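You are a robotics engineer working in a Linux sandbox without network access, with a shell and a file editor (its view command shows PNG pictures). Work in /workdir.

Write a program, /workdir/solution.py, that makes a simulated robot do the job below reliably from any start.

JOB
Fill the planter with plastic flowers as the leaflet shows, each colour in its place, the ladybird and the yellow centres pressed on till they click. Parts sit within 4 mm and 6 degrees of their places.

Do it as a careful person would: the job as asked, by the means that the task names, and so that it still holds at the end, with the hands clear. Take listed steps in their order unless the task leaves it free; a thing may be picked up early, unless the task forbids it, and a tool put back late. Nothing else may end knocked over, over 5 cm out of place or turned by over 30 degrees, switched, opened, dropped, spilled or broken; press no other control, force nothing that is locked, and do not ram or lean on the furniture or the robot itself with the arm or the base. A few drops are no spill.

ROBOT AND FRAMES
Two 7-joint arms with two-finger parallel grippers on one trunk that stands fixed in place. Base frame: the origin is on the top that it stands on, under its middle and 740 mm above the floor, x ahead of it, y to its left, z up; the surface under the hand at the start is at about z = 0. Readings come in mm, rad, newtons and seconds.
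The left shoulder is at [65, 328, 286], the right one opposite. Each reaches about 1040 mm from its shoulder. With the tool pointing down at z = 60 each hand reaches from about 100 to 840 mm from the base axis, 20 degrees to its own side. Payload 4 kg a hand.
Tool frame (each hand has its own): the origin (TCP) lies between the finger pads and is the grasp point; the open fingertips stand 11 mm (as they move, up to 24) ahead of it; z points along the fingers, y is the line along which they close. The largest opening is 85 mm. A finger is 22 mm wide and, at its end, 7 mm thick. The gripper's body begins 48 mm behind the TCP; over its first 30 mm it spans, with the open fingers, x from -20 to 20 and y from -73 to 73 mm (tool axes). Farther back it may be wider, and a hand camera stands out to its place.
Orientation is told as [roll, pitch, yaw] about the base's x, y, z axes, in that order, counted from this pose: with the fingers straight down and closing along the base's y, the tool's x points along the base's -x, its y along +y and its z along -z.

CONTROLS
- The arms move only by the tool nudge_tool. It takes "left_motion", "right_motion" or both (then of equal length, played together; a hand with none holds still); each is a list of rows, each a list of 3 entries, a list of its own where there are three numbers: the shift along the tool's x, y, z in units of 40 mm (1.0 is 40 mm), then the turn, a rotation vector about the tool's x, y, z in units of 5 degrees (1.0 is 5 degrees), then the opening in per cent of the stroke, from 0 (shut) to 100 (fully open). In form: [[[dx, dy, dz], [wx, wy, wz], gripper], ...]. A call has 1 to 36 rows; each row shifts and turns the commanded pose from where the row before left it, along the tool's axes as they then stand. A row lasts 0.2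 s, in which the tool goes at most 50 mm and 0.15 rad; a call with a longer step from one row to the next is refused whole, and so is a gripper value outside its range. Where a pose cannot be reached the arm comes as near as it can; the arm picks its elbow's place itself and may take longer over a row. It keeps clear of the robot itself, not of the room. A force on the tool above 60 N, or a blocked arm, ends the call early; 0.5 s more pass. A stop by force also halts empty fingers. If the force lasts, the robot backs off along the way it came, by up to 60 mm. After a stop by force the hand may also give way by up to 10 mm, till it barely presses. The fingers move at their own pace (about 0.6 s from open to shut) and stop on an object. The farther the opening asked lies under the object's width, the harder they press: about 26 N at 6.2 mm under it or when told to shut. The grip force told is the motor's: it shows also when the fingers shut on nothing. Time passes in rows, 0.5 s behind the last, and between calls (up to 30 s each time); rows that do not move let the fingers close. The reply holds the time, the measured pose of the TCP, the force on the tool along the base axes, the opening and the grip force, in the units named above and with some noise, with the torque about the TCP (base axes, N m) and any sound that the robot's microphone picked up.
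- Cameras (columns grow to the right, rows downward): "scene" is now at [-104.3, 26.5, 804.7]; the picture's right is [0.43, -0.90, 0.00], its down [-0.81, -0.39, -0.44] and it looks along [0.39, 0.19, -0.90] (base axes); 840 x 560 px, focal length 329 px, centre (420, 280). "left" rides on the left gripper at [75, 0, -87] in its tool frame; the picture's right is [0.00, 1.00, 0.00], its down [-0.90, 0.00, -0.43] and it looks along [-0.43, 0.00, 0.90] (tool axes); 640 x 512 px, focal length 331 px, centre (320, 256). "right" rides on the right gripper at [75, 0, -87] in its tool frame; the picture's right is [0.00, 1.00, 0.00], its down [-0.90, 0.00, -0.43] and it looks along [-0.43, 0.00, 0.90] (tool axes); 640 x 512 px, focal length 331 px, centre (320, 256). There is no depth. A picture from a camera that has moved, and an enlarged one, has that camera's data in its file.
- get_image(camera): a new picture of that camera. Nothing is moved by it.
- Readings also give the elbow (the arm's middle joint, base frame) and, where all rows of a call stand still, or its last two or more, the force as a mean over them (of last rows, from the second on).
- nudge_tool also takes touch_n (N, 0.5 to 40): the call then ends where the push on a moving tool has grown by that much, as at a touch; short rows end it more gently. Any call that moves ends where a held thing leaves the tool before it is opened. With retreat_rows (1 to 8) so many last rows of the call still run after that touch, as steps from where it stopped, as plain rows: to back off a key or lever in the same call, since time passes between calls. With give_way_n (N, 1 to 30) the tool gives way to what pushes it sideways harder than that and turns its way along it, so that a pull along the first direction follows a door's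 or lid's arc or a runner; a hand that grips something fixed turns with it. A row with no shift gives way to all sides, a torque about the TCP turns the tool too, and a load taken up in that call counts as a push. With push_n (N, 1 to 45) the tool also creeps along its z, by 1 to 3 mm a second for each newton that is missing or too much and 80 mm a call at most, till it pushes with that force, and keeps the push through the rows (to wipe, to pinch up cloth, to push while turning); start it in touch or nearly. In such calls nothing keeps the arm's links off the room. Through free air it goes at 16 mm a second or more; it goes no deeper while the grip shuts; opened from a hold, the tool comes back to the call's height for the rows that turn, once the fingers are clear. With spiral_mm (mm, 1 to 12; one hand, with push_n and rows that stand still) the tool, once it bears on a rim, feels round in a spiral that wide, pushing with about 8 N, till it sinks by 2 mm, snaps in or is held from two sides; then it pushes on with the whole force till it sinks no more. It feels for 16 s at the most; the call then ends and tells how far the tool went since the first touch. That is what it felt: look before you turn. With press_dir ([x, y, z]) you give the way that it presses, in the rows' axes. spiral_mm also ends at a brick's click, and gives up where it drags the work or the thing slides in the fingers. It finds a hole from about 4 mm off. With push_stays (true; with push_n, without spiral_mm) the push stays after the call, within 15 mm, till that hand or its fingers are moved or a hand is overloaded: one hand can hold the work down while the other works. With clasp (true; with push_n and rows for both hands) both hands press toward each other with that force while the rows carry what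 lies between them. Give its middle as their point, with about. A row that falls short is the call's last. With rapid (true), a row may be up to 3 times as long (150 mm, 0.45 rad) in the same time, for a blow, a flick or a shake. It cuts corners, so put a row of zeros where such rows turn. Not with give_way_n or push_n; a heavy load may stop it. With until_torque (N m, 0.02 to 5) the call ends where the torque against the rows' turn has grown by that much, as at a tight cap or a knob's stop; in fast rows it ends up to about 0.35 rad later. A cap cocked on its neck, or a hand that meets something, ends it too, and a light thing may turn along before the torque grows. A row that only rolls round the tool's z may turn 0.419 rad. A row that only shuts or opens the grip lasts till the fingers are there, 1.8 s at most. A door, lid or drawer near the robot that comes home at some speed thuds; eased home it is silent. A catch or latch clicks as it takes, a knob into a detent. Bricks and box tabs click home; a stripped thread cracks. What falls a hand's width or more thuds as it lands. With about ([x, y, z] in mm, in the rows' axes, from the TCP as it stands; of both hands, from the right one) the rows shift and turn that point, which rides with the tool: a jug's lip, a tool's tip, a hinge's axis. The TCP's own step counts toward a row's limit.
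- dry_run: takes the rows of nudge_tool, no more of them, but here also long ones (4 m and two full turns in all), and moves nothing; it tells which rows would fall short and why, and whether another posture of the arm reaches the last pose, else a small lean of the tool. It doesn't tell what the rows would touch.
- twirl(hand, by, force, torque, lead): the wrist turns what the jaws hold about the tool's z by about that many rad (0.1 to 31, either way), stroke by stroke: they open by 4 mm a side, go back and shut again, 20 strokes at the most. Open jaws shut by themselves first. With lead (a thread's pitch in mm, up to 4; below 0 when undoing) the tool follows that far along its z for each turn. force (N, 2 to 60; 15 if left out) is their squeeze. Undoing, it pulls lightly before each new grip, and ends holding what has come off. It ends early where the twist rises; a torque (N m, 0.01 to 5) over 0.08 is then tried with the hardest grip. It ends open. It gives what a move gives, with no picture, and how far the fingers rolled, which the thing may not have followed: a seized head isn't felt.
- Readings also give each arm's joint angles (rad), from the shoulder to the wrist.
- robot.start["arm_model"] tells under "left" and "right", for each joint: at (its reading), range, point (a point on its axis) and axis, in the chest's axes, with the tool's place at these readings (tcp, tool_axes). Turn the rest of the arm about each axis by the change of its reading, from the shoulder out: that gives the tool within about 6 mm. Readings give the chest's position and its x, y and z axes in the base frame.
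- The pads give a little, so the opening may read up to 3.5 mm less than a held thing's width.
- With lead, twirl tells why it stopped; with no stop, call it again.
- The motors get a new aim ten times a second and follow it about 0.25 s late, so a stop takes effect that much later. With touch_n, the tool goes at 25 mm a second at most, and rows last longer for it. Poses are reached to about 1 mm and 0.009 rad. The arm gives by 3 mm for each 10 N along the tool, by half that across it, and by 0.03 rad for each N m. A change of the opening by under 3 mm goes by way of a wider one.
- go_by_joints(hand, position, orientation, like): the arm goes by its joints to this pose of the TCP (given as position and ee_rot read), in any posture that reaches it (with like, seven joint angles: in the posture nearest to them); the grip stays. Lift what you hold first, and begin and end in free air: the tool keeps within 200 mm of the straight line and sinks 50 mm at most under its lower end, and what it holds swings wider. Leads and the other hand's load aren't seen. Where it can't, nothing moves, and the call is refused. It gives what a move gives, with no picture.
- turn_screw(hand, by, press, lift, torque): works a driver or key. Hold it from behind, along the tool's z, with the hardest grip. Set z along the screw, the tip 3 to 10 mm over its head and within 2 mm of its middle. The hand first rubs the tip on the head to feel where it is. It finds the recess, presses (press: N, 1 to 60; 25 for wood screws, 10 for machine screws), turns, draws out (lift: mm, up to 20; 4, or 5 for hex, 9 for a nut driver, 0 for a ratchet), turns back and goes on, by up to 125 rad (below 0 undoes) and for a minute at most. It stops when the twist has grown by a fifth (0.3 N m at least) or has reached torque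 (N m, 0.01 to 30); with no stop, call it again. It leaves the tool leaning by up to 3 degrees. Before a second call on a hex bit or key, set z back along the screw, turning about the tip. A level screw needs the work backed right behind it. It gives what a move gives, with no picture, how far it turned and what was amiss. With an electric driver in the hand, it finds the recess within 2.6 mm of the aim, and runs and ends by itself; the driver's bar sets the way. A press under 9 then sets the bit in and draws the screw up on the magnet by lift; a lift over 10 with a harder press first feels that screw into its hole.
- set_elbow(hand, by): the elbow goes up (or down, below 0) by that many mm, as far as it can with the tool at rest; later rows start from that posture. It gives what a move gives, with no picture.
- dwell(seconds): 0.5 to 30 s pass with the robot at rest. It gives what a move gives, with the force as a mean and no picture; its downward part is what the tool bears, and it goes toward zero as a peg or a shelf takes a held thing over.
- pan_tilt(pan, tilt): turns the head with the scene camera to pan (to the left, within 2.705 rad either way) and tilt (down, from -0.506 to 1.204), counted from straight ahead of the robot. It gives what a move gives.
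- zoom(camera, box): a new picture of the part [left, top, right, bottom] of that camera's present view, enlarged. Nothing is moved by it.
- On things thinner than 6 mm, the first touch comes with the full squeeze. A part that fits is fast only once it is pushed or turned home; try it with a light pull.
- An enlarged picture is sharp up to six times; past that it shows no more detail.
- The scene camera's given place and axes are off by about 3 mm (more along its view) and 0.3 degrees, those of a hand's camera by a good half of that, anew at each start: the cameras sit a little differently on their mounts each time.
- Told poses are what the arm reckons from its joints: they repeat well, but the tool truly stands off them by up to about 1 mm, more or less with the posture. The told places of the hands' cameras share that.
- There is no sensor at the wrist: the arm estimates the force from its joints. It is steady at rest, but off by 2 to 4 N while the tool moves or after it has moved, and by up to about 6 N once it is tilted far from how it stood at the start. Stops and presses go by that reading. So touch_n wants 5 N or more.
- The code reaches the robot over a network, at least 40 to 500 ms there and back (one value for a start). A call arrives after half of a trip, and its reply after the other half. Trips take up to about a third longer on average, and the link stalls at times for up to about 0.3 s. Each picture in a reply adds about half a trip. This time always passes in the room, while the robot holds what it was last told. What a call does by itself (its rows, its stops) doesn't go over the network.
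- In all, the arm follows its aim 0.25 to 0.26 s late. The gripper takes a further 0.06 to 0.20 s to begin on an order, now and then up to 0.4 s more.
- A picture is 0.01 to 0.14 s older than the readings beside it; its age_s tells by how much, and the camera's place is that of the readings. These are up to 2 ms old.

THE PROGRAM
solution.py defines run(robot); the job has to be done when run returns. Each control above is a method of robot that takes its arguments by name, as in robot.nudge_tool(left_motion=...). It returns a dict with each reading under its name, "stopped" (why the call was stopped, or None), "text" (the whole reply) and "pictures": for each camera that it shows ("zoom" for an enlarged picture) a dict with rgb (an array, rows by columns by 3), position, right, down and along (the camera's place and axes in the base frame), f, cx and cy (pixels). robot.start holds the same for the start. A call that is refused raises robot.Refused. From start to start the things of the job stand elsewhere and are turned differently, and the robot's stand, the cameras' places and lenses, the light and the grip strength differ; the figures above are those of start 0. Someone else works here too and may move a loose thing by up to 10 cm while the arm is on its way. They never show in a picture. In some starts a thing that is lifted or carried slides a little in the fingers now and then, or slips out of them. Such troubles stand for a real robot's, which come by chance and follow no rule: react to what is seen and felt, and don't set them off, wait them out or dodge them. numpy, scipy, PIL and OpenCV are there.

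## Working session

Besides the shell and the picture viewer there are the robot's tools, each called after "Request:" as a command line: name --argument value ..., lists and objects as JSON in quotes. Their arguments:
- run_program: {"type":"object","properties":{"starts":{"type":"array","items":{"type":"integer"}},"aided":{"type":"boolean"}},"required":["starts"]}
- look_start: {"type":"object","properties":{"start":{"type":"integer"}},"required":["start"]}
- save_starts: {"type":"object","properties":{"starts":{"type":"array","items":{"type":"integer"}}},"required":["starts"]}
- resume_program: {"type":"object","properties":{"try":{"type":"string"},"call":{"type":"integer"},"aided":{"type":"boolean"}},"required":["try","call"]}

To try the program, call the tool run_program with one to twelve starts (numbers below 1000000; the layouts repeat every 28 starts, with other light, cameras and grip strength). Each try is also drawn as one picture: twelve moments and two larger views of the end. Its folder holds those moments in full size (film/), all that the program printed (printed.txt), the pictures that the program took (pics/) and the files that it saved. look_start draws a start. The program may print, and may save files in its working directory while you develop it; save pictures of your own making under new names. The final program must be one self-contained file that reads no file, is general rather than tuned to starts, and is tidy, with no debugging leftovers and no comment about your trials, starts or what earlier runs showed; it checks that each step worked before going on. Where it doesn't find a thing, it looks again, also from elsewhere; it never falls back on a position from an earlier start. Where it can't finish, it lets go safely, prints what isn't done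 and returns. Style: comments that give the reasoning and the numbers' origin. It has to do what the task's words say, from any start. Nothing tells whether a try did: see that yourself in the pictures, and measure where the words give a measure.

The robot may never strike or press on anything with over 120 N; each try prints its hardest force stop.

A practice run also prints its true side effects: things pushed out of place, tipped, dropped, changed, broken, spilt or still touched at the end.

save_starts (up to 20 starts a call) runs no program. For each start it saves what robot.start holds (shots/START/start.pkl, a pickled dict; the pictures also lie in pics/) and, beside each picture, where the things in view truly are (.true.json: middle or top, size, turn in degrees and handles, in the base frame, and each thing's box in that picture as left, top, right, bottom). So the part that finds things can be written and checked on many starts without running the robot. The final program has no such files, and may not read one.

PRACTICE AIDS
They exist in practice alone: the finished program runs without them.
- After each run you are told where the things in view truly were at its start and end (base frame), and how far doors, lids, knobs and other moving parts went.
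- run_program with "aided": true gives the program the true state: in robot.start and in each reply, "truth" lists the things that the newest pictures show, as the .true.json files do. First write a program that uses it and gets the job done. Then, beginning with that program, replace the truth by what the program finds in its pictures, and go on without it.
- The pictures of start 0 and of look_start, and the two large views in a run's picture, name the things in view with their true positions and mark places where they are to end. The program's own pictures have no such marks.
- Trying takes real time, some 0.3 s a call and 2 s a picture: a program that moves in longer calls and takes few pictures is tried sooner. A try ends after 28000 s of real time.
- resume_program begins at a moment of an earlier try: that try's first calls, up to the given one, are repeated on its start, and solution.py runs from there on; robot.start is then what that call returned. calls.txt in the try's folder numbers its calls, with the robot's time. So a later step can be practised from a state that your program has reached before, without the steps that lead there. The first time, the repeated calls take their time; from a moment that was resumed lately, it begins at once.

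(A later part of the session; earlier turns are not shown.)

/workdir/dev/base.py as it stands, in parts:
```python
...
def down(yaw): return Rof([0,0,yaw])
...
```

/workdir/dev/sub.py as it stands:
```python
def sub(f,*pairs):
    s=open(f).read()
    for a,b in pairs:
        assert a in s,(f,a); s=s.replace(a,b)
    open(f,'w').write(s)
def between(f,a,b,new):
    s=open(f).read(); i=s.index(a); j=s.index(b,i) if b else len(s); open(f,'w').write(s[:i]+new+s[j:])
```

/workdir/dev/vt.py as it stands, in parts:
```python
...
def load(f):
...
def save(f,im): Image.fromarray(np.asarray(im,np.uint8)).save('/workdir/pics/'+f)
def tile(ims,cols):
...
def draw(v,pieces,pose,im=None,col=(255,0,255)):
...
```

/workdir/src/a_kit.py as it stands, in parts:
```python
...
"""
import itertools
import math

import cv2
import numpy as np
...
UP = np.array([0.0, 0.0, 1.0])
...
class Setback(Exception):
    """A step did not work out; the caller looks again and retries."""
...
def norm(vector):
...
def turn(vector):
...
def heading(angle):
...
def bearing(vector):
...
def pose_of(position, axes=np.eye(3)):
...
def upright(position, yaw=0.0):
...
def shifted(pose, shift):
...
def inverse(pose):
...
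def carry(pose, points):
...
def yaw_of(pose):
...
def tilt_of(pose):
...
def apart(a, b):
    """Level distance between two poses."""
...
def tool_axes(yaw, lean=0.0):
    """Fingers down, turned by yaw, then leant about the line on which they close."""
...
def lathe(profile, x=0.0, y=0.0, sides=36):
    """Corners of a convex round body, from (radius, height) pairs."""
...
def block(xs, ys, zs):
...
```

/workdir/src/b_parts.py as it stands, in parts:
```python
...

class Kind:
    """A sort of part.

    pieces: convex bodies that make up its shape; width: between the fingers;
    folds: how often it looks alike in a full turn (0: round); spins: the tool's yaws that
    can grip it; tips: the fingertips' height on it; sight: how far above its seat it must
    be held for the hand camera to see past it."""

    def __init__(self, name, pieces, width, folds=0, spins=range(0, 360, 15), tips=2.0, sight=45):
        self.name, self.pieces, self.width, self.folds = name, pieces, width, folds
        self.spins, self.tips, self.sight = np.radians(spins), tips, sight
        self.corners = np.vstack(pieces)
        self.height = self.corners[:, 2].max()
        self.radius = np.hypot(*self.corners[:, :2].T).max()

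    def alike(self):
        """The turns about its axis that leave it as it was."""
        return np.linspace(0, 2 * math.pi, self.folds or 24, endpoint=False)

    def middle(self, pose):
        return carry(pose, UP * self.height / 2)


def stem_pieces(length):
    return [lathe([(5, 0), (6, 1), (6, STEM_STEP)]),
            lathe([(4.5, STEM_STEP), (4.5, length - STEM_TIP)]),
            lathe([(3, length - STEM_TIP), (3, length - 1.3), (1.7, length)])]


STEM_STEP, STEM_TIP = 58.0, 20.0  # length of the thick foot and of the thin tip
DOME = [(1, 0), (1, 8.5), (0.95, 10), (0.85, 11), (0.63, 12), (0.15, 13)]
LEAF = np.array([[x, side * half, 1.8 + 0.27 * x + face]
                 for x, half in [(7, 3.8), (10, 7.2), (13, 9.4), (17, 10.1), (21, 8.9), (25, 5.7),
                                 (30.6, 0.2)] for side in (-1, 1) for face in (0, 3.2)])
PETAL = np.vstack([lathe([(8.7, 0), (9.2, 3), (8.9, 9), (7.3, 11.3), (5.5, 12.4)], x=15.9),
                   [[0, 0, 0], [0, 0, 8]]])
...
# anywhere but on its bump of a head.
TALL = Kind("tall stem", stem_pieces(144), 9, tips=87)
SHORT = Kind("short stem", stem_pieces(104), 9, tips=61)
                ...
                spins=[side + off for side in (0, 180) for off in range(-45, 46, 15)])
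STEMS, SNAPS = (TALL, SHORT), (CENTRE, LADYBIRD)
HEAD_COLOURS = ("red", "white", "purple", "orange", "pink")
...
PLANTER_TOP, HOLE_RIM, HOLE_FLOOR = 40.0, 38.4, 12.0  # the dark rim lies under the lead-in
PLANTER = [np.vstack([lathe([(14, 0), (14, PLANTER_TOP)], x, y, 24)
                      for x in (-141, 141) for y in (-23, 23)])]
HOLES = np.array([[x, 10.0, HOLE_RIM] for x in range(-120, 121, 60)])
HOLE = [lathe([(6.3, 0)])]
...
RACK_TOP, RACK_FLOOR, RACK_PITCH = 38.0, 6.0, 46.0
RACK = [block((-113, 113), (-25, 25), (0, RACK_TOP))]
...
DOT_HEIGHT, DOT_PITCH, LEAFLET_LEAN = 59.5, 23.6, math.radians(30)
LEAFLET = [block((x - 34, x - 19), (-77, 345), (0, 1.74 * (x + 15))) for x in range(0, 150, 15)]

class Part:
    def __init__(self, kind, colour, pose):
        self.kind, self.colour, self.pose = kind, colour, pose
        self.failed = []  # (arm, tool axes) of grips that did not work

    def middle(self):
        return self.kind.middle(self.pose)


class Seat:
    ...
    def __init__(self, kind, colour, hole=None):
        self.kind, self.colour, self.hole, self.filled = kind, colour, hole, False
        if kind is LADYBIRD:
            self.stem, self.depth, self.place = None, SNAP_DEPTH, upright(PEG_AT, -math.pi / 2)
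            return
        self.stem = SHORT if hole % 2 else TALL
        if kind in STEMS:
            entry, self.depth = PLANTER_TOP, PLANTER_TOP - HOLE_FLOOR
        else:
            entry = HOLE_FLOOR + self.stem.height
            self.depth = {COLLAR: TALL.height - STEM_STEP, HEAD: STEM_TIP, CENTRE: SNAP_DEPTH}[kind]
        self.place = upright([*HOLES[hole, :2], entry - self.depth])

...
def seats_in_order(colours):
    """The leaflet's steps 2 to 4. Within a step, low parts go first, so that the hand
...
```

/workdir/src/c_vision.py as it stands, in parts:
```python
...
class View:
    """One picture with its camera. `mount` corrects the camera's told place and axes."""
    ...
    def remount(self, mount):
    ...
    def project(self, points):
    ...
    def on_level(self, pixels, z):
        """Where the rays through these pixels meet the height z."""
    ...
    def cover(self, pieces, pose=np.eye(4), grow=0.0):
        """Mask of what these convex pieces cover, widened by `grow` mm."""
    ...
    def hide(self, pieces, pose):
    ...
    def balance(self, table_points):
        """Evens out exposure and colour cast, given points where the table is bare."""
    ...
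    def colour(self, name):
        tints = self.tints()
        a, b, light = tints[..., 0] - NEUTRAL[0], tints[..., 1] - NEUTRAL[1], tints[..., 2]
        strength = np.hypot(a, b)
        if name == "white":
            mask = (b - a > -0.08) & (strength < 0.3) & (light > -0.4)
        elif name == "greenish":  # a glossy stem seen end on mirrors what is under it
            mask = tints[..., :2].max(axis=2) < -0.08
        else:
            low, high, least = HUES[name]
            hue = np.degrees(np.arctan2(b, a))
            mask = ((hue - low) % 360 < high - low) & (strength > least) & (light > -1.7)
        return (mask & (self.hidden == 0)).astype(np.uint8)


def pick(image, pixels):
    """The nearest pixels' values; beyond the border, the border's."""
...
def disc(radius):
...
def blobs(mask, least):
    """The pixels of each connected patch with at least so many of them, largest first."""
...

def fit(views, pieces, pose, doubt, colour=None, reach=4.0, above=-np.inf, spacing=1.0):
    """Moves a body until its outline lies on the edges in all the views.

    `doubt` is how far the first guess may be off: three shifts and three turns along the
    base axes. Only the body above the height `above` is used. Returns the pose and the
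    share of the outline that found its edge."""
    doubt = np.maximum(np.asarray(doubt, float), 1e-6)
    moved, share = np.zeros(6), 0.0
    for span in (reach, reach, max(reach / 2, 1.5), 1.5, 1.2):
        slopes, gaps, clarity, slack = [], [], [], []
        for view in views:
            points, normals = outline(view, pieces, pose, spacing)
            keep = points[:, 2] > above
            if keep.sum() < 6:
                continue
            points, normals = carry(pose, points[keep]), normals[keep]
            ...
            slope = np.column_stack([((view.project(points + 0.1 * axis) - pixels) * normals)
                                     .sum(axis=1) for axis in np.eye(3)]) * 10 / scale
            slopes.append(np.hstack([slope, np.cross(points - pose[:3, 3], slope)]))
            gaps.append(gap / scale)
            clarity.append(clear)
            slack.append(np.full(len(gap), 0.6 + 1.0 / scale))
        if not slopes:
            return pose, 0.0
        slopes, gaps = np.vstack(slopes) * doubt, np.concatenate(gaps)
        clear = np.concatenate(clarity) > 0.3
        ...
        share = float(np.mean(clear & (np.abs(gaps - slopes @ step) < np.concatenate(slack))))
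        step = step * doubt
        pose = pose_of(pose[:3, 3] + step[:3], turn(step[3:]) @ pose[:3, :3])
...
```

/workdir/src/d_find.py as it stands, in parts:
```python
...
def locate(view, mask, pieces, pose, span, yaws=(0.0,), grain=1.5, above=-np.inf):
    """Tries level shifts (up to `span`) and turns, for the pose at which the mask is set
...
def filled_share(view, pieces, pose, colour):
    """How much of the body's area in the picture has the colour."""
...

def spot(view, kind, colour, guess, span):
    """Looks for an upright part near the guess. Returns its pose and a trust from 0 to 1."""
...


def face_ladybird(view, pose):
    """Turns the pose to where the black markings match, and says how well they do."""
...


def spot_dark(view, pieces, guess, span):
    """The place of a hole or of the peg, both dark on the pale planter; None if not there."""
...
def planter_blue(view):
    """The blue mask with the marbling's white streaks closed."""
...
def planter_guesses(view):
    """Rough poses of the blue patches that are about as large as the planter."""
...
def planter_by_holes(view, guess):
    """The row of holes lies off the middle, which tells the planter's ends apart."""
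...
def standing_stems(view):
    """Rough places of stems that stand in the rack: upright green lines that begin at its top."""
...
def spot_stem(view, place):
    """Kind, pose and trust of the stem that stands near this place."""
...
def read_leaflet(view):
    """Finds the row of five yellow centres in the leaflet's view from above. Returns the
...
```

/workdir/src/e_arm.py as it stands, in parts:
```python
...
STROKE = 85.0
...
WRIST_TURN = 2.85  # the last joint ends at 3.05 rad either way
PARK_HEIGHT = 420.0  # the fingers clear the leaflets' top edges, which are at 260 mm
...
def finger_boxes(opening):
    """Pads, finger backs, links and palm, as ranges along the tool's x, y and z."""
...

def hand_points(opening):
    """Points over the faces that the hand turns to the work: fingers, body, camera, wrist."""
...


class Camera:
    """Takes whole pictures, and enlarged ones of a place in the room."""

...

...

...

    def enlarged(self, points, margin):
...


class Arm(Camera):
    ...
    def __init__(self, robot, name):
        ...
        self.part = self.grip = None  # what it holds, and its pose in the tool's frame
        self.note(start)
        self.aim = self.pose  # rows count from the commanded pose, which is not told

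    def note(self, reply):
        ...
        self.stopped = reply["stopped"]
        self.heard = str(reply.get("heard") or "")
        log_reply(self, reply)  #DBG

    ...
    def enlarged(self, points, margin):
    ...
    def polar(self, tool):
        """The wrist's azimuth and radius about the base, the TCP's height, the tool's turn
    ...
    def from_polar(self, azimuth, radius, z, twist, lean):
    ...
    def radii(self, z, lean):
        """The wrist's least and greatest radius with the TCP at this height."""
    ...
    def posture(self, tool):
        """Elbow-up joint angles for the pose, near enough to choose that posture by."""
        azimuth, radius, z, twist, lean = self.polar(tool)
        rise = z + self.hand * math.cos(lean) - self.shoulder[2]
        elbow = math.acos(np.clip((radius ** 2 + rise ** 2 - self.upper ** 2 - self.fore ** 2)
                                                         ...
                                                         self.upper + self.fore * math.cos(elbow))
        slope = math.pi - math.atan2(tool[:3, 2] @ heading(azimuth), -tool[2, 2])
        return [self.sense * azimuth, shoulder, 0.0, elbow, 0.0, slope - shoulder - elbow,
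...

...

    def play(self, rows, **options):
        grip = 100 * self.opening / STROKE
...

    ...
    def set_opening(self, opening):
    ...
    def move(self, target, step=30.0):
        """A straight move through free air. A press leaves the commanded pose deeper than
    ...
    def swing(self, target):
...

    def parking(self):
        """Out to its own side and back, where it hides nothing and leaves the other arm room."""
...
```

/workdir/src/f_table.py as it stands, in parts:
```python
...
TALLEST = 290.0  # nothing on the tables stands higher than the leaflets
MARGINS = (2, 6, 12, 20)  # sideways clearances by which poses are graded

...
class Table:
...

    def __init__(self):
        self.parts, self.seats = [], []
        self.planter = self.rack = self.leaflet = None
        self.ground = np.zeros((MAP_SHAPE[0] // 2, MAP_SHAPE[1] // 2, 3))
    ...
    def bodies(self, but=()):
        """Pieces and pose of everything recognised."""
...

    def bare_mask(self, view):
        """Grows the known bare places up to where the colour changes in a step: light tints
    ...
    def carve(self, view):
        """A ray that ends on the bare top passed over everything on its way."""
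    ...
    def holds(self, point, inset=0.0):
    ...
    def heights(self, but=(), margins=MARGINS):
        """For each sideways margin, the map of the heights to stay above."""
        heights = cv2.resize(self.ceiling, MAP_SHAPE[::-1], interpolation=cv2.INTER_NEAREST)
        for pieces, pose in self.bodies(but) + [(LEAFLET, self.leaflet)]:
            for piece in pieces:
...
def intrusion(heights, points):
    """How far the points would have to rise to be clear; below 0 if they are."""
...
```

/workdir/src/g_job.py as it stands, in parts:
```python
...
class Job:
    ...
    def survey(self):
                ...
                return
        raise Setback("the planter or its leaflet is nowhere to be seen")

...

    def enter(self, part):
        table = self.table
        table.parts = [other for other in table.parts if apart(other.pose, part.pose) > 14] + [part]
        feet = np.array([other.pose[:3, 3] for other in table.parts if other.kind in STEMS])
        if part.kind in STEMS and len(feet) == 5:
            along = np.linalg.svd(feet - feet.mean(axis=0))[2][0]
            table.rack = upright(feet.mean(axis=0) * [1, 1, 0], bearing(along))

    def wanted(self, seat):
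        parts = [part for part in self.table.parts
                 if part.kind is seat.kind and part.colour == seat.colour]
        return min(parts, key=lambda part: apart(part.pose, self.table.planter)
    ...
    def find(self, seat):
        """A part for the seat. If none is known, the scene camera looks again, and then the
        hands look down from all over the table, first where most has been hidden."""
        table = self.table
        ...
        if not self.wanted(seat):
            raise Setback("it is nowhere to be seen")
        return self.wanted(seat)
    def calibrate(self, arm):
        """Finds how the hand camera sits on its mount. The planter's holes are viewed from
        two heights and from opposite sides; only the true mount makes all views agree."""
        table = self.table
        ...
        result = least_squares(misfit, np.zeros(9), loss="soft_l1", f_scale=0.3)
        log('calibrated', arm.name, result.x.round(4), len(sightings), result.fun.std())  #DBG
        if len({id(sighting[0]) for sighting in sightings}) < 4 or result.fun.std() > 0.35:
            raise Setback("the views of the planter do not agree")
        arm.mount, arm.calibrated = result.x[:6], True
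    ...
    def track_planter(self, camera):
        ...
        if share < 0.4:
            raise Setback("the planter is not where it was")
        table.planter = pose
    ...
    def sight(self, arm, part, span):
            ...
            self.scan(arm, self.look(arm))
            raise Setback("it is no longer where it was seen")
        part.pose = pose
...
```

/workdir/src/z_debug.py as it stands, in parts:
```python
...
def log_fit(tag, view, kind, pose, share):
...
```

```bash
cd /workdir
cat > dev/t3.py <<'E'
exec(open('/workdir/dev/vt.py').read())
S=pickle.load(open('shots/4/start.pkl','rb'))
class R: start=S
for n in ('left','right'):
    a=Arm(R,n); m=S['arm_model'][n]; P=np.array(m['point']);A=np.array(m['axis'])
    print(n,np.array(m['range']).round(2).tolist(),a.sense,A[4]@(P[5]-P[3]),A[6]@(m['tcp']-P[5]),a.upper,a.fore,a.hand,a.shoulder)
    chest=pose_of(S["chest position"], np.array(S["chest axes"]).T)
    def fk(q):
        T=np.eye(4)
        for p,ax,at,qq in zip(P,A,m['at'],q):
            r=turn(ax*(qq-at)); T=T@pose_of(p-r@p,r)
        return chest@T@pose_of(m['tcp'],np.array(m['tool_axes']).T)
    tool=pose_of([400,0,30],tool_axes(1.0,1.0)); q=a.posture(tool); az=a.polar(tool)[0]
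    W=(turn(UP*az)@turn([0,q[1]+q[3],0])).T@tool[:3,:3]
    al,b,c=math.atan2(W[1,2],W[0,2]),math.acos(W[2,2]),math.atan2(-W[2,1],W[2,0])
    q[4:]=np.sign(A[4]@(P[5]-P[3]))*al,b,np.sign(A[6]@(m['tcp']-P[5]))*c
    print(np.round(q,2),(fk(q)-tool).round(2)[:3].tolist())
ims=[]
for s in (4,0,17):
    S=pickle.load(open('shots/%d/start.pkl'%s,'rb')); v=View(S['pictures']['scene']); im=v.rgb.astype(np.uint8).copy()
    for c in [(0,0),(60,330),(60,-330)]: draw(v,[lathe([(50,0),(50,300 if c[0] else 600)],*c)],np.eye(4),im)
    ims.append(im[200:]); print(v.eye,S['head pan, tilt'])
save('a.png',cv2.resize(tile(ims,2),None,fx=.7,fy=.7))
E
python3 dev/t3.py
```

```text
Traceback (most recent call last):
  File "/workdir/dev/t3.py", line 5, in <module>
    a=Arm(R,n); m=S['arm_model'][n]; P=np.array(m['point']);A=np.array(m['axis'])
  File "<string>", line 79, in __init__
  File "<string>", line 89, in note
NameError: name 'log_reply' is not defined
```

View /workdir/pics/a.png

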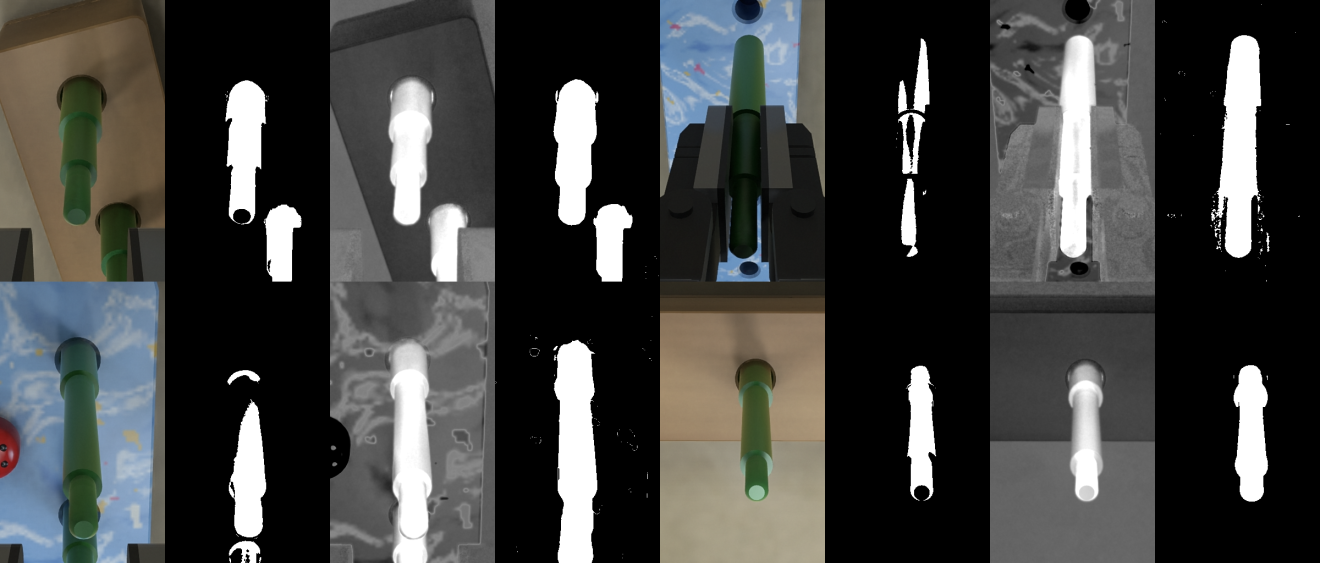

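```bash
cd /workdir && cat >> dev/vt.py <<'E'

def log(*a): pass
log_reply=log_fit=log_table=log_end=log
E
python3 dev/t3.py
```

```text
left [[-3.05, 3.05], [-2.2, 2.2], [-3.05, 3.05], [0.03, 2.53], [-3.05, 3.05], [-2.04, 2.04], [-3.05, 3.05]] -1.0 314.3485 309.50139 420.78875065629023 314.406815019171 309.50059773780606 [ 59.768 330.124 285.9  ]
[ 0.23  1.07  0.    1.66 -1.03  1.18  2.73] [[0.0, -0.0, 0.0, -0.01], [-0.0, -0.0, -0.0, -1.1], [0.0, 0.0, 0.0, 0.21]]
right [[-3.05, 3.05], [-2.2, 2.2], [-3.05, 3.05], [0.03, 2.53], [-3.05, 3.05], [-2.04, 2.04], [-3.05, 3.05]] 1.0 -314.3963600000001 -309.50042 420.8605803272737 314.4796906262966 309.50021001611736 [  60.032 -329.876  285.9  ]
[ 0.85  1.67  0.    0.05  0.19  2.41 -2.92] [[0.0, -0.0, 0.0, -1.24], [0.0, -0.0, -0.0, 0.83], [0.0, -0.0, 0.0, 0.04]]
[-104.3    5.6  800. ] [0.101, 1.201]
[-104.3   26.5  804.7] [0.445, 1.121]
[-106.5   47.8  815.1] [0.73, 0.965]
```

View /workdir/pics/a.png

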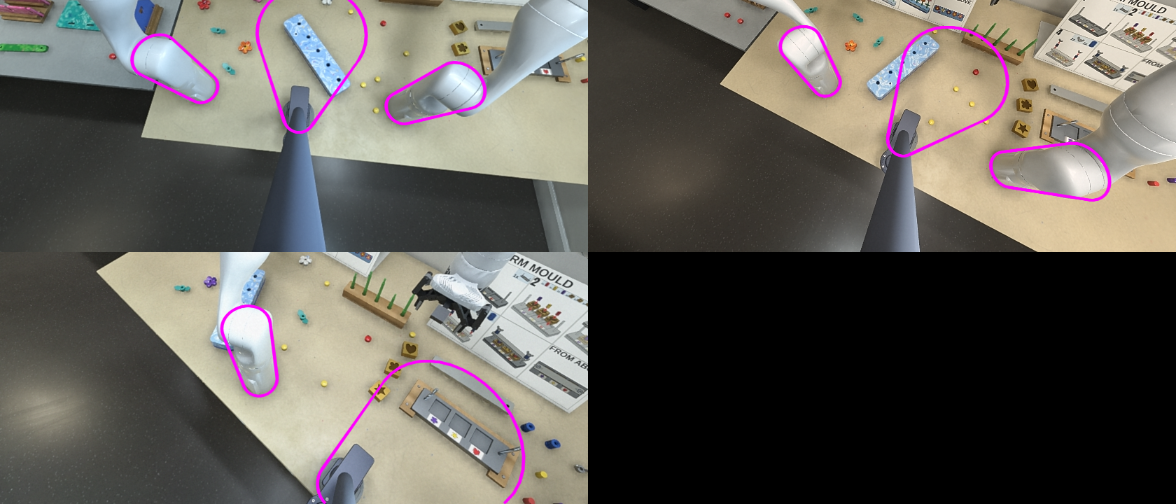

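```bash
cd /workdir && cp -r src dev/src_v1 && python3 - <<'E'
exec(open('dev/sub.py').read())
# ---- parts
between('src/b_parts.py','class Kind:','    def alike','''class Kind:
    """A sort of part.

    pieces: convex bodies that make up its shape; folds: how often it looks alike in a full
    turn (0: round); spins: the tool's yaws that can grip it; grasped: the only points that
    the fingers may close on; sight: how far back from its seat it must be held for the
    hand camera to see past it."""

    def __init__(self, name, pieces, folds=0, spins=range(0, 360, 15), grasped=None, sight=45):
        self.name, self.pieces, self.folds = name, pieces, folds
        self.spins, self.sight = np.radians(spins), sight
        self.corners = np.vstack(pieces)
        self.grasped = self.corners if grasped is None else grasped
        self.height = self.corners[:, 2].max()
        self.radius = np.hypot(*self.corners[:, :2].T).max()

''')
sub('src/b_parts.py',('''        return carry(pose, UP * self.height / 2)
''','''        return carry(pose, UP * self.height / 2)

    def bottom(self, pose):
        return carry(pose, self.corners)[:, 2].min()

    def resting(self, axes, place):
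        """Its pose with these axes, its middle over the place and its lowest point level with it."""
        pose = pose_of(place - axes[:, 2] * self.height / 2, axes)
        return shifted(pose, UP * (place[2] - self.bottom(pose)))
'''))
between('src/b_parts.py','TALL = Kind','STEMS, SNAPS','''TALL = Kind("tall stem", stem_pieces(144), grasped=lathe([(4.5, 101)]))
SHORT = Kind("short stem", stem_pieces(104), grasped=lathe([(4.5, 76)]))
COLLAR = Kind("leaf collar", [lathe([(10, 0), (10, 14)]), LEAF, LEAF * [-1, 1, 1]],
              folds=2, spins=(0, 180), sight=70)
HEAD = Kind("head", [PETAL @ turn(UP * k * 0.4 * math.pi) for k in range(5)],
            folds=5, spins=range(18, 360, 36), sight=60)
CENTRE = Kind("centre", [lathe([(9 * r, z) for r, z in DOME])])
LADYBIRD = Kind("ladybird", [lathe([(10.4 * r, z) for r, z in DOME])], folds=1,
                spins=[side + off for side in (0, 180) for off in range(-45, 46, 15)])
''')
between('src/b_parts.py','class Part:','    def middle(self):\n        return self.kind','''class Part:
    """A loose part. One that has `fallen` may lie any way up."""

    def __init__(self, kind, colour, pose, fallen=False):
        self.kind, self.colour, self.pose, self.fallen = kind, colour, pose, fallen
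        self.failed = []  # holds that did not work

''')
sub('src/b_parts.py',('''        self.kind, self.colour, self.hole, self.filled = kind, colour, hole, False
''','''        self.kind, self.colour, self.hole = kind, colour, hole
        self.filled = self.home = self.checked = False
'''))
# ---- fit
sub('src/c_vision.py',('above=-np.inf, spacing=1.0):','above=-np.inf, spacing=1.0,\n        axes=np.eye(3)):'),
('''three shifts and three turns along the
    base axes. Only''','''three shifts and three turns along
    `axes`. Only'''),
('''    doubt = np.maximum(np.asarray(doubt, float), 1e-6)
''','''    doubt = np.kron(np.eye(2), axes) * doubt
'''),('np.vstack(slopes) * doubt','np.vstack(slopes) @ doubt'),('step = step * doubt','step = doubt @ step'))
# ---- arm
between('src/e_arm.py','def hand_points','class Camera','''@functools.lru_cache(maxsize=None)
def hand_points(opening):
    """Points over the faces that the hand can turn down: fingers, body, camera, wrist."""
    boxes = finger_boxes(opening) + [((-38, 38), (-42, 42), (-130, -75)),
                                     ((58, 102), (-20, 20), (-130, -72)),
                                     ((-48, 102), (-48, 48), (-360, -130))]
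    faces = []
    for box in boxes:
        spacing = 6 if box[2][1] > -100 else 14
        xs, ys, zs = (np.linspace(a, b, int(abs(b - a) / spacing) + 2) for a, b in box)
        faces += [block(xs, ys, zs[-1:]), block(xs[[0, -1]], ys, zs)]
    return np.vstack(faces)


''')
sub('src/a_kit.py',('import itertools','import functools\nimport itertools'),('import math\n','import math\nfrom collections import Counter, namedtuple\n'))
between('src/e_arm.py','        slope = math.pi - math.atan2','    def play','''        wrist = (turn(UP * azimuth) @ turn([0, shoulder + elbow, 0])).T @ tool[:3, :3]
        return [self.sense * azimuth, shoulder, 0.0, elbow,
                -self.sense * math.atan2(wrist[1, 2], wrist[0, 2]), tilt_of(wrist),
                self.sense * math.atan2(wrist[2, 1], wrist[2, 0])]

    def reaches(self, tool):
        """Whether the pose is within the joints' ranges and well off the wrist's dead centre."""
        azimuth, radius, z, twist, lean = self.polar(tool)
        near, far = self.radii(z, lean)
        if not (near <= radius <= far and abs(twist) < WRIST_TURN and abs(azimuth) < 2.6):
            return False
        swivel, bend, roll = self.posture(tool)[4:]
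        return abs(swivel) < 2.0 and 0.2 < bend < self.bends[1] and abs(roll) < WRIST_TURN

''')
sub('src/e_arm.py',('''        azimuth, radius, z, twist, lean = self.polar(tool)
        rise''','''        azimuth, radius, z, _, lean = self.polar(tool)
        rise'''),('Elbow-up joint angles for the pose, near enough to choose that posture by.','The elbow-up joint angles for the pose.'),
('''        self.note(start)
''','''        self.sounds = ""
        self.note(start)
'''),('''        self.heard = str(reply.get("heard") or "")''','''        self.sounds += f" {reply.get('heard') or ''}".rstrip()'''),
('''    def parking(self):''','''    def has_dropped(self):
        """The thinnest thing that it carries is a stem of 9 mm."""
        return self.part is not None and self.width < 4

    def parking(self):'''))
# ---- table
sub('src/f_table.py',('''    def __init__(self):
        self.parts, self.seats = [], []
''','''    def __init__(self, arms):
        self.parts, self.seats = [], []
        self.columns = [MAST] + [lathe([(50, 0), (50, 700)], *arm.shoulder[:2]) for arm in arms]
'''),('[(LEAFLET, self.leaflet)]','[(LEAFLET, self.leaflet), (self.columns, np.eye(4))]'),
('MARGINS = (','MAST = block((-190, 10), (-35, 35), (0, 900))  # carries the scene camera\nMARGINS = ('))
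# ---- finding
between('src/d_find.py','def spot(view','def face_ladybird','''def refine(views, kind, pose, doubt, **options):
    """`fit` for a part. A stem is too thin to learn its colours from a rough guess."""
    return fit(views, kind.pieces, pose, np.array(doubt) * ([1] * 5 + [kind.folds > 1]),
               "greenish" if kind in STEMS else None, **options)


def sunk(kind):
    """The height on an upright part below which it may be hidden in a hole."""
    return RACK_TOP if kind in STEMS else -np.inf


def spot(view, kind, colour, guess, span):
    """Looks for an upright part near the guess. Returns its pose and a trust from 0 to 1."""
    yaws = np.arange(0, 2 * math.pi / kind.folds, 0.105) if kind.folds > 1 else np.zeros(1)
    colour = "greenish" if kind in STEMS else colour
    pose, score = locate(view, view.colour(colour), kind.pieces, guess, span, yaws - yaws.mean(),
                         above=sunk(kind))
    if score < 0.2:
        return pose, 0.0
    pose, share = refine([view], kind, pose, [3, 3, 0.5, 0, 0, 0.1], above=sunk(kind))
    if filled_share(view, kind.pieces, pose, colour) < 0.4:
        return pose, 0.0
    if kind is LADYBIRD:
        pose, match = face_ladybird(view, pose)
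        share *= match > 0.3
    return pose, share


def spot_fallen(views, kind, colour, middle):
    """Looks for a part that may lie any way up, with its middle near this point. All the
    ways are ranked by the area that they share with the colour, and the best are fitted.
    An outline hardly tells up from down, but its height over what the part lies on does."""
    colour = "greenish" if kind in STEMS else colour
    size = max(kind.height / 2, kind.radius) + 6
    patches = [view.colour(colour) & view.cover([lathe([(size, -9), (size, 9)]) + middle])
               for view in views]
    rough = [piece[::3] if len(piece) > 60 else piece for piece in kind.pieces]

    def overlap(pose):
        areas = [view.cover(rough, pose) & (view.hidden == 0) for view in views]
        return np.mean([np.count_nonzero(area & patch) / max(np.count_nonzero(area | patch), 1)
                        for area, patch in zip(areas, patches)])

    rolls = np.arange(0, 2 * math.pi / kind.folds - 0.1, 0.31) if kind.folds > 1 else [0.0]
    results = []
    for tilt in np.radians([0, 50, 70, 90, 110, 130] if kind in STEMS else [0, 35, 90, 145, 180]):
        yaws = np.arange(0, 6.2, 0.07 if kind in STEMS else 0.35) if math.sin(tilt) > 0.1 else [0.0]
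        turns = [turn(UP * yaw) @ turn([0, tilt, 0]) @ turn(UP * roll)
                 for yaw in yaws for roll in rolls]
        poses = sorted((pose_of(middle - axes[:, 2] * kind.height / 2, axes) for axes in turns),
                       key=overlap, reverse=True)
        reverse = [pose for pose in poses if pose[:3, 2] @ poses[0][:3, 2] < -0.5]
        for pose in poses[:1] + reverse[:1]:
            flat = abs(math.sin(2 * tilt)) < 0.1
            level = PLANTER_TOP * (kind.bottom(pose) > 25)
            if flat:
                rest = kind.resting(pose[:3, :3], np.array([*middle[:2], level]))
                rest, share = fit(views, kind.pieces, rest, [4, 4, 0.1, 0, 0, 0.2], colour, 6.0)
                results.append((share + overlap(rest), rest, share))
            # Lying on or against something is less likely, and has more freedom to fit.
            pose, share = refine(views, kind, pose, [4, 4, 4, 0.15, 0.15, 0.2], reach=6.0,
                                 axes=pose[:3, :3])
            results.append((share + overlap(pose) - 0.15 + 0.05 * min(kind.bottom(pose), 0),
                            pose, share))
    _, pose, share = max(results, key=lambda result: result[0])
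    log('   fallen', sorted([(round(r[0], 2), round(np.degrees(tilt_of(r[1]))), round(kind.bottom(r[1]))) for r in results])[::-1][:5])  #DBG
    return pose, share * (overlap(pose) > 0.5)


''')
E
rm src/g_job.py
cat > src/g_pilot.py <<'E'
# ---------------------------------------------------------------- getting about

class Pilot:
    """Moves the arms between places. Only one of them is ever over the table."""

    def __init__(self, arms, table):
        self.arms, self.table = arms, table

    def route(self, arm, target):
        """The lowest way up, across and down. Returns its corners in the arm's polar terms."""
        ground = self.table.heights(margins=[20])[20]
        points = hand_points(round(arm.width))
        if arm.part:
            points = np.vstack([points, carry(arm.grip, arm.part.kind.corners[::5])])
        ends = [arm.polar(arm.pose), arm.polar(target)]
        # A steeply leaning hand is straightened before it goes or turns far.
        steepest = 0.5 if np.abs(ends[1] - ends[0]) @ [1, 0.003, 0, 1, 0] > 0.4 else 1.5
        for z in np.arange(max(ends[0][2], ends[1][2]), 560, 15):
            sides = []
            for azimuth, radius, low, twist, lean in ends:
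                # Straight up as far as the arm reaches, and from there on drawing in.
                top = max([low] + [h for h in np.linspace(low, z, 20)
                                   if radius <= arm.radii(h, lean)[1]])
                sides.append([[azimuth, radius, top, twist, lean]]
                             + [[azimuth, np.clip(radius, *arm.radii(z, eased)), z, twist, eased]
                                for eased in (lean, lean * (abs(lean) < steepest))])
            corners = np.array(sides[0] + sides[1][::-1])
            way = (stop for a, b in zip(corners, corners[1:]) for stop in
                   np.linspace(a, b, 2 + int(np.abs(b - a) @ [a[1], 1, 0, 100, 300] / 20)))
            if all(intrusion(ground, carry(arm.from_polar(*stop), points)) < -15 for stop in way):
                return corners
        raise Setback("there is no clear way")

    def travel(self, arm, target, descend=True):
        """Takes the tool over everything to above the target, and then down to it."""
        for other in self.arms:
            if other is not arm:
                self.park(other)
        corners = self.route(arm, target)
        for corner in corners[:2]:
            if corner[2] > arm.pose[2, 3] + 3:
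                arm.move(arm.from_polar(*corner))
        # Short swings keep close to the planned arc, and restore the elbow-up posture.
        for a, b in zip(corners[1:4], corners[2:5]):
            azimuth, radius, _, twist, lean = np.abs(b - a)
            hops = max(azimuth / 1.2, radius / 200, twist / 6,
                       (lean + twist * max(abs(a[4]), abs(b[4]))) / 0.45)
            if hops > 0.02:
                for stop in np.linspace(a, b, math.ceil(hops) + 1)[1:]:
                    arm.swing(arm.from_polar(*stop))
        if descend:
            if target[2, 3] + 3 < corners[-1][2] and apart(arm.pose, target) > 4:
                arm.move(arm.from_polar(*corners[-1]))
            arm.move(target)

    def park(self, arm):
        if not arm.parked:
            self.travel(arm, arm.parking(), descend=False)
            arm.parked = True

    def clear_view(self):
        """Nothing is mapped yet, so both arms first draw in and rise above the leaflets."""
        for arm in self.arms:
            azimuth, radius, _, twist, lean = arm.polar(arm.pose)
            arm.move(arm.from_polar(azimuth, min(radius, 380), PARK_HEIGHT, twist, lean))
        for arm in self.arms:
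            arm.swing(arm.parking())
            arm.parked = True

    def hover(self, arm, place, yaw, height=150.0):
        """Brings the open hand as nearly as it can to this height over a place, to look at it."""
        ground = self.table.heights(margins=[20])[20]
        points = hand_points(round(arm.width))
        options = []
        for off, z, ahead in itertools.product(np.arange(-6, 6) * math.pi / 6, (0, 60, 150),
                                               (0, 60, 120)):
            axes = tool_axes(yaw + off)
            stop = arm.polar(pose_of(place + UP * (height + z) - ahead * axes[:, 0], axes))
            radius = stop[1]
            stop[1] = np.clip(radius, *np.add(arm.radii(stop[2], 0), [1, -1]))
            if abs(stop[1] - radius) < 100:
                options.append((20 * abs(off) + z + ahead + abs(stop[1] - radius),
                                arm.from_polar(*stop)))
        for _, tool in sorted(options, key=lambda option: option[0]):
            if arm.reaches(tool) and intrusion(ground, carry(tool, points)) < -15:
                return self.travel(arm, tool)
        raise Setback("there is nowhere to look at it from")


E
cat > src/h_scout.py <<'E'
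# ---------------------------------------------------------------- looking about

TRUST = 0.62  # share of an outline that must be found to believe in a part


class Scout:
    """Keeps what is known of the table up to date."""

    def __init__(self, robot, pilot):
        self.robot, self.pilot, self.table = robot, pilot, pilot.table
        self.scene = Camera(robot, "scene")
        self.ahead = 0.7 * robot.start["head pan, tilt"][0]  # the head begins facing the work
        self.doubted = []  # places where a part seemed to be, but was not when seen from close by
        self.lost = None  # a part that fell, with its pose as it left the fingers

    def look(self, camera, points=None, margin=0.0):
        view = camera.whole() if points is None else camera.enlarged(points, margin)
        view.balance(self.table.bare)
        return view

    def overviews(self):
        """Pictures of the scene camera in several directions, with the arms out of the way."""
        for arm in self.pilot.arms:
            self.pilot.park(arm)
        for pan, tilt in [(0, 1.1), (0.5, 1.0), (-0.5, 1.0), (0, 0.8)]:
            self.robot.pan_tilt(pan=self.ahead + pan, tilt=tilt)
            yield self.look(self.scene)

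    def survey(self):
        """Finds the planter, the leaflet and the loose parts."""
        table = self.table
        for whole in self.overviews():
            table.carve(whole)
            for guess in planter_guesses(whole):
                if table.planter is None:
                    close = self.look(self.scene, carry(guess, PLANTER[0]), 40)
                    table.planter = planter_by_holes(close, guess)
            # The leaflet is sought where something small and blue is printed or lies.
            prints = [whole.on_level(pixels.mean(axis=0), DOT_HEIGHT)
                      for pixels in blobs(planter_blue(whole), 40)]
            prints = [place for place in prints if table.holds(place)]
            while prints and table.leaflet is None:
                place = min(prints, key=lambda p: norm(p - 620 * heading(self.ahead)))
                prints = [other for other in prints if norm(other - place) > 70]
                reading = read_leaflet(self.look(self.scene, place, 150))
                if reading:
                    table.leaflet, table.seats = reading[0], seats_in_order(reading[1])
            if table.planter is not None and table.leaflet is not None:
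                return self.scan(self.scene, whole)
        raise Setback("the planter or its leaflet is nowhere to be seen")

    def missing(self, kind, colour):
        """Whether more seats wait for such a part than parts are known."""
        wanted = [seat for seat in self.table.seats if not seat.filled]
        count = Counter((seat.kind, seat.colour) for seat in wanted)
        count.subtract((part.kind, part.colour) for part in self.table.parts)
        return count[kind, colour] > 0

    def believable(self, place):
        return (self.table.holds(place)
                and sum(norm((other - place)[:2]) < 15 for other in self.doubted) < 2)

    def scan(self, camera, whole):
        """Adds the missing parts that this picture shows, and maps what else is in it."""
        table = self.table
        known = whole.cover(LEAFLET, table.leaflet)
        for pieces, pose in table.bodies():
            if pieces is not RACK and pieces is not PLANTER:
                known |= whole.cover(pieces, pose, 5)
        hidden, whole.hidden = whole.hidden, whole.hidden | known
        if self.lost:
            self.scan_for_lost(camera, whole)
        whole.hidden |= whole.cover(PLANTER, table.planter, 5)
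        if any(self.missing(kind, "green") for kind in STEMS):
            for place in filter(self.believable, standing_stems(whole)):
                close = self.look(camera, [place + UP * 30, place + UP * TALL.height], 22)
                kind, pose, trust = spot_stem(close, place)
                log_fit('scan', close, kind, pose, trust)  #DBG
                if trust > TRUST:
                    table.enter(Part(kind, "green", pose))
        for kind, colour in dict.fromkeys((seat.kind, seat.colour) for seat in table.seats):
            if kind in STEMS or not self.missing(kind, colour):
                continue
            for place in self.patches(whole, colour, 0.6 * min(kind.radius, 15), 2 * kind.radius + 20):
                if all(norm(part.middle() - place) > 15 for part in table.parts):
                    close = self.look(camera, place, kind.radius + 20)
                    pose, trust = spot(close, kind, colour, upright(place * [1, 1, 0]), 12)
                    log_fit('scan ' + colour, close, kind, pose, trust)  #DBG
                    if trust > TRUST:
                        table.enter(Part(kind, colour, pose))
        whole.hidden = hidden
        table.carve(whole)

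    def patches(self, view, colour, narrowest, longest):
        """The middles of patches of a colour and size that lie on the table or the planter."""
        mask = cv2.morphologyEx(view.colour(colour), cv2.MORPH_OPEN, disc(1))
        for pixels in blobs(cv2.morphologyEx(mask, cv2.MORPH_CLOSE, disc(1)), 8):
            points = view.on_level(pixels, PLANTER_TOP + 7.0)
            on_planter = carry(inverse(self.table.planter), points.mean(axis=0))[:2]
            if (np.abs(on_planter) > PLANTER[0].max(axis=0)[:2]).any():
                points = view.on_level(pixels, 7.0)
            middle, sides, _ = cv2.minAreaRect(points[:, :2].astype(np.float32))
            place = np.array([*middle, points[0, 2]])
            if min(sides) > narrowest and max(sides) < longest and self.believable(place):
                yield place

    def scan_for_lost(self, camera, whole):
        kind, colour = self.lost.kind, self.lost.colour
        size = max(kind.height, 2 * kind.radius)
        places = self.patches(whole, "greenish" if kind in STEMS else colour, 4, 1.3 * size + 20)
        for place in sorted(places, key=lambda p: norm(p - self.lost.middle()))[:4]:
            close = self.look(camera, place, size / 2 + 20)
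            pose, trust = spot_fallen([close], kind, colour, place)
            log_fit('scan lost', close, kind, pose, trust)  #DBG
            if trust > TRUST:
                self.table.enter(Part(kind, colour, pose, fallen=True))
                self.lost = None
                return

    def known(self, seat):
        parts = [part for part in self.table.parts
                 if part.kind is seat.kind and part.colour == seat.colour]
        return min(parts, default=None, key=lambda part: apart(part.pose, self.table.planter)
                   + 1000 * (len(part.failed) - part.fallen))

    def find(self, seat):
        """A part for the seat. If none is known, the scene camera looks again, and then the
        hands look down from all over the table, first where most has been hidden."""
        table = self.table
        if self.known(seat):
            return self.known(seat)
        for whole in self.overviews():
            self.scan(self.scene, whole)
            if self.known(seat):
                return self.known(seat)
        places = np.array([place for place in table.ground[::4, ::4].reshape(-1, 3)
                           if table.holds(place, 15)])
        bare = pick(table.bare_mask(whole), whole.project(places))
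        leaflet = carry(inverse(table.leaflet), places)
        centre = self.lost.middle() if self.lost else table.planter[:3, 3]
        likely = (np.exp(-np.sum((places - centre) ** 2, axis=1) / 400 ** 2) * (1.1 - bare)
                  * ((leaflet[:, 0] < -40) | (np.abs(leaflet[:, 1] - 134) > 215)))
        lookouts = [(arm, arm.from_polar(azimuth, radius, 340.0, 0.0, 0.0))
                    for arm in self.pilot.arms for azimuth in np.arange(-2.0, 2.1, 0.5)
                    for radius in (260.0, 420.0, 580.0)]
        lookouts = [(arm, tool, np.hypot(*(places - tool[:3, 3])[:, :2].T) < 170)
                    for arm, tool in lookouts
                    if tool[1, 3] * arm.shoulder[1] > 0 and norm(tool[:2, 3]) > 200]
        for _ in range(14):
            arm, tool, covered = lookouts.pop(np.argmax([likely[c].sum() for _, _, c in lookouts]))
            log('lookout', arm.name, tool[:3, 3])  #DBG
            try:
                self.pilot.travel(arm, tool, descend=False)
            except Setback:
                continue
            likely[covered] *= 0.25
            arm.set_opening(STROKE)
            self.scan(arm, self.look(arm))
            if self.known(seat):
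                return self.known(seat)
        raise Setback("it is nowhere to be seen")

    def forget(self, arm, part):
        """The part is not where it was thought to be: looks round for it from where the hand is."""
        self.table.parts.remove(part)
        self.doubted.append(part.middle())
        self.lost = part
        self.scan(arm, self.look(arm))
        raise Setback("it is no longer where it was seen")

    def sight(self, arm, part, span):
        """Measures an upright part again from where the hand is."""
        view = self.look(arm, carry(part.pose, part.kind.corners), span + 6)
        pose, trust = spot(view, part.kind, part.colour, part.pose, span)
        log_fit('sight', view, part.kind, pose, trust)  #DBG
        if trust < TRUST:
            self.forget(arm, part)
        part.pose = pose
        return view

    def examine(self, arm, part):
        """Finds out how a fallen part lies, by looking at it from two sides."""
        kind, views, rays = part.kind, [], []
        size = max(kind.height / 2, kind.radius)
        yaw = bearing(part.middle() - arm.shoulder) + math.pi
        arm.set_opening(STROKE)
        for side in (-1, 1):
            beside = part.middle() + 45 * heading(yaw) + side * 80 * heading(yaw + math.pi / 2)
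            self.pilot.hover(arm, beside, yaw, 90 + size)
            view = self.look(arm, part.middle(), size + 25)
            found = blobs(view.colour("greenish" if kind in STEMS else part.colour),
                          60 * view.scale(part.middle()) ** 2)
            middles = [np.array(cv2.minAreaRect(pixels.astype(np.float32))[0]) for pixels in found]
            if not middles:
                self.forget(arm, part)
            middle = min(middles, key=lambda pixel: norm(pixel - view.project(part.middle())))
            views.append(view)
            rays.append([view.on_level(middle, z) for z in range(100)])
        crossing = np.linalg.norm(np.subtract(*rays), axis=1).argmin()
        pose, trust = spot_fallen(views, kind, part.colour, np.mean(rays, axis=0)[crossing])
        for view in views: log_fit('examine', view, kind, pose, trust)  #DBG
        if trust < TRUST:
            self.forget(arm, part)
        part.pose = pose

    def track_planter(self, arm):
        """Follows the planter by its top edges: it is light, and someone may have moved it."""
        table = self.table
        view = self.look(arm)
        if arm.part:
            view.hide(arm.part.kind.pieces, view.tool @ arm.grip)
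        top = PLANTER_TOP - 1
        pose, _ = locate(view, planter_blue(view), PLANTER, table.planter, 115,
                         np.arange(-12, 13) * 0.05, grain=6.0, above=top)
        for seat in table.seats:
            if seat.filled:
                view.hidden |= view.cover(seat.kind.pieces, pose @ seat.place, 4)
        pose, share = fit([view], PLANTER, pose, [5, 5, 0, 0, 0, 0.05], reach=9.0, above=top,
                          spacing=3.0)
        log_fit('planter', view, PLANTER, pose, share)  #DBG
        if share < 0.5:
            raise Setback("the planter is not where it was")
        table.planter = pose

    def calibrate(self, arm):
        """Finds how the hand camera sits on its mount. The planter's holes are viewed from
        two heights and from opposite sides; only the true mount makes all views agree."""
        table = self.table
        ground = table.heights(margins=[20])[20]
        options = []
        for hole, yaw in itertools.product(HOLES, np.arange(0, math.pi, 0.26)):
            x, y, _ = carry(table.planter, hole)
            tools = [pose_of([x, y, z], tool_axes(yaw_of(table.planter) + yaw + side))
                     for z, side in [(210, 0), (110, 0), (110, math.pi), (210, math.pi)]]
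            if all(arm.reaches(tool) and intrusion(ground, carry(tool, hand_points(STROKE))) < -15
                   for tool in tools):
                options.append((abs(hole[0]) / 100 + abs(math.cos(yaw)), tools))
        if not options:
            return  # too far away to work on the planter; it can still fetch things
        sightings = []
        for tool in min(options, key=lambda option: option[0])[1]:
            self.pilot.travel(arm, tool)
            self.track_planter(arm)
            holes = [hole for hole in HOLES if apart(table.planter @ upright(hole), tool) < 135]
            if len(holes) < 2:
                raise Setback("the planter has been moved")
            view = self.look(arm, carry(table.planter, holes), 20)
            for hole in holes:
                place = spot_dark(view, HOLE, carry(table.planter, hole), 9)
                if place is not None:
                    sightings.append((view, hole, view.project(place), view.scale(place)))

        def misfit(guess):
            planter = table.planter @ upright([*guess[6:8], 0], guess[8])
            gaps = [guess[:6] * [0.05, 0.05, 0.05, 30, 30, 30]]  # mounts are within 2 mm, 0.2 deg
            for view, hole, pixel, scale in sightings:
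                view.remount(guess[:6])
                gaps.append((view.project(carry(planter, hole)) - pixel) / scale)
            return np.concatenate(gaps)

        result = least_squares(misfit, np.zeros(9), loss="soft_l1", f_scale=0.3)
        log('calibrated', arm.name, result.x.round(4).tolist(), len(sightings), result.fun.std())  #DBG
        if len({id(sighting[0]) for sighting in sightings}) < 4 or result.fun.std() > 0.35:
            raise Setback("the views of the planter do not agree")
        arm.mount, arm.calibrated = result.x[:6], True
        table.planter = table.planter @ upright([*result.x[6:8], 0], result.x[8])


E
python3 - <<'E'
exec(open('/workdir/dev/sub.py').read())
sub('/workdir/src/f_table.py',('''    def bare_mask(self''','''    def enter(self, part):
        """Adds a part. The rack is known by the row of stems in it."""
        self.parts = [other for other in self.parts
                      if norm(other.middle() - part.middle()) > 12] + [part]
        feet = np.array([other.pose[:3, 3] for other in self.parts
                         if other.kind in STEMS and not other.fallen])
        if part.kind in STEMS and len(feet) == 5:
            along = np.linalg.svd(feet - feet.mean(axis=0))[2][0]
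            self.rack = upright(feet.mean(axis=0) * [1, 1, 0], bearing(along))

    def bare_mask(self'''))
E
```

```text
(no output)
```

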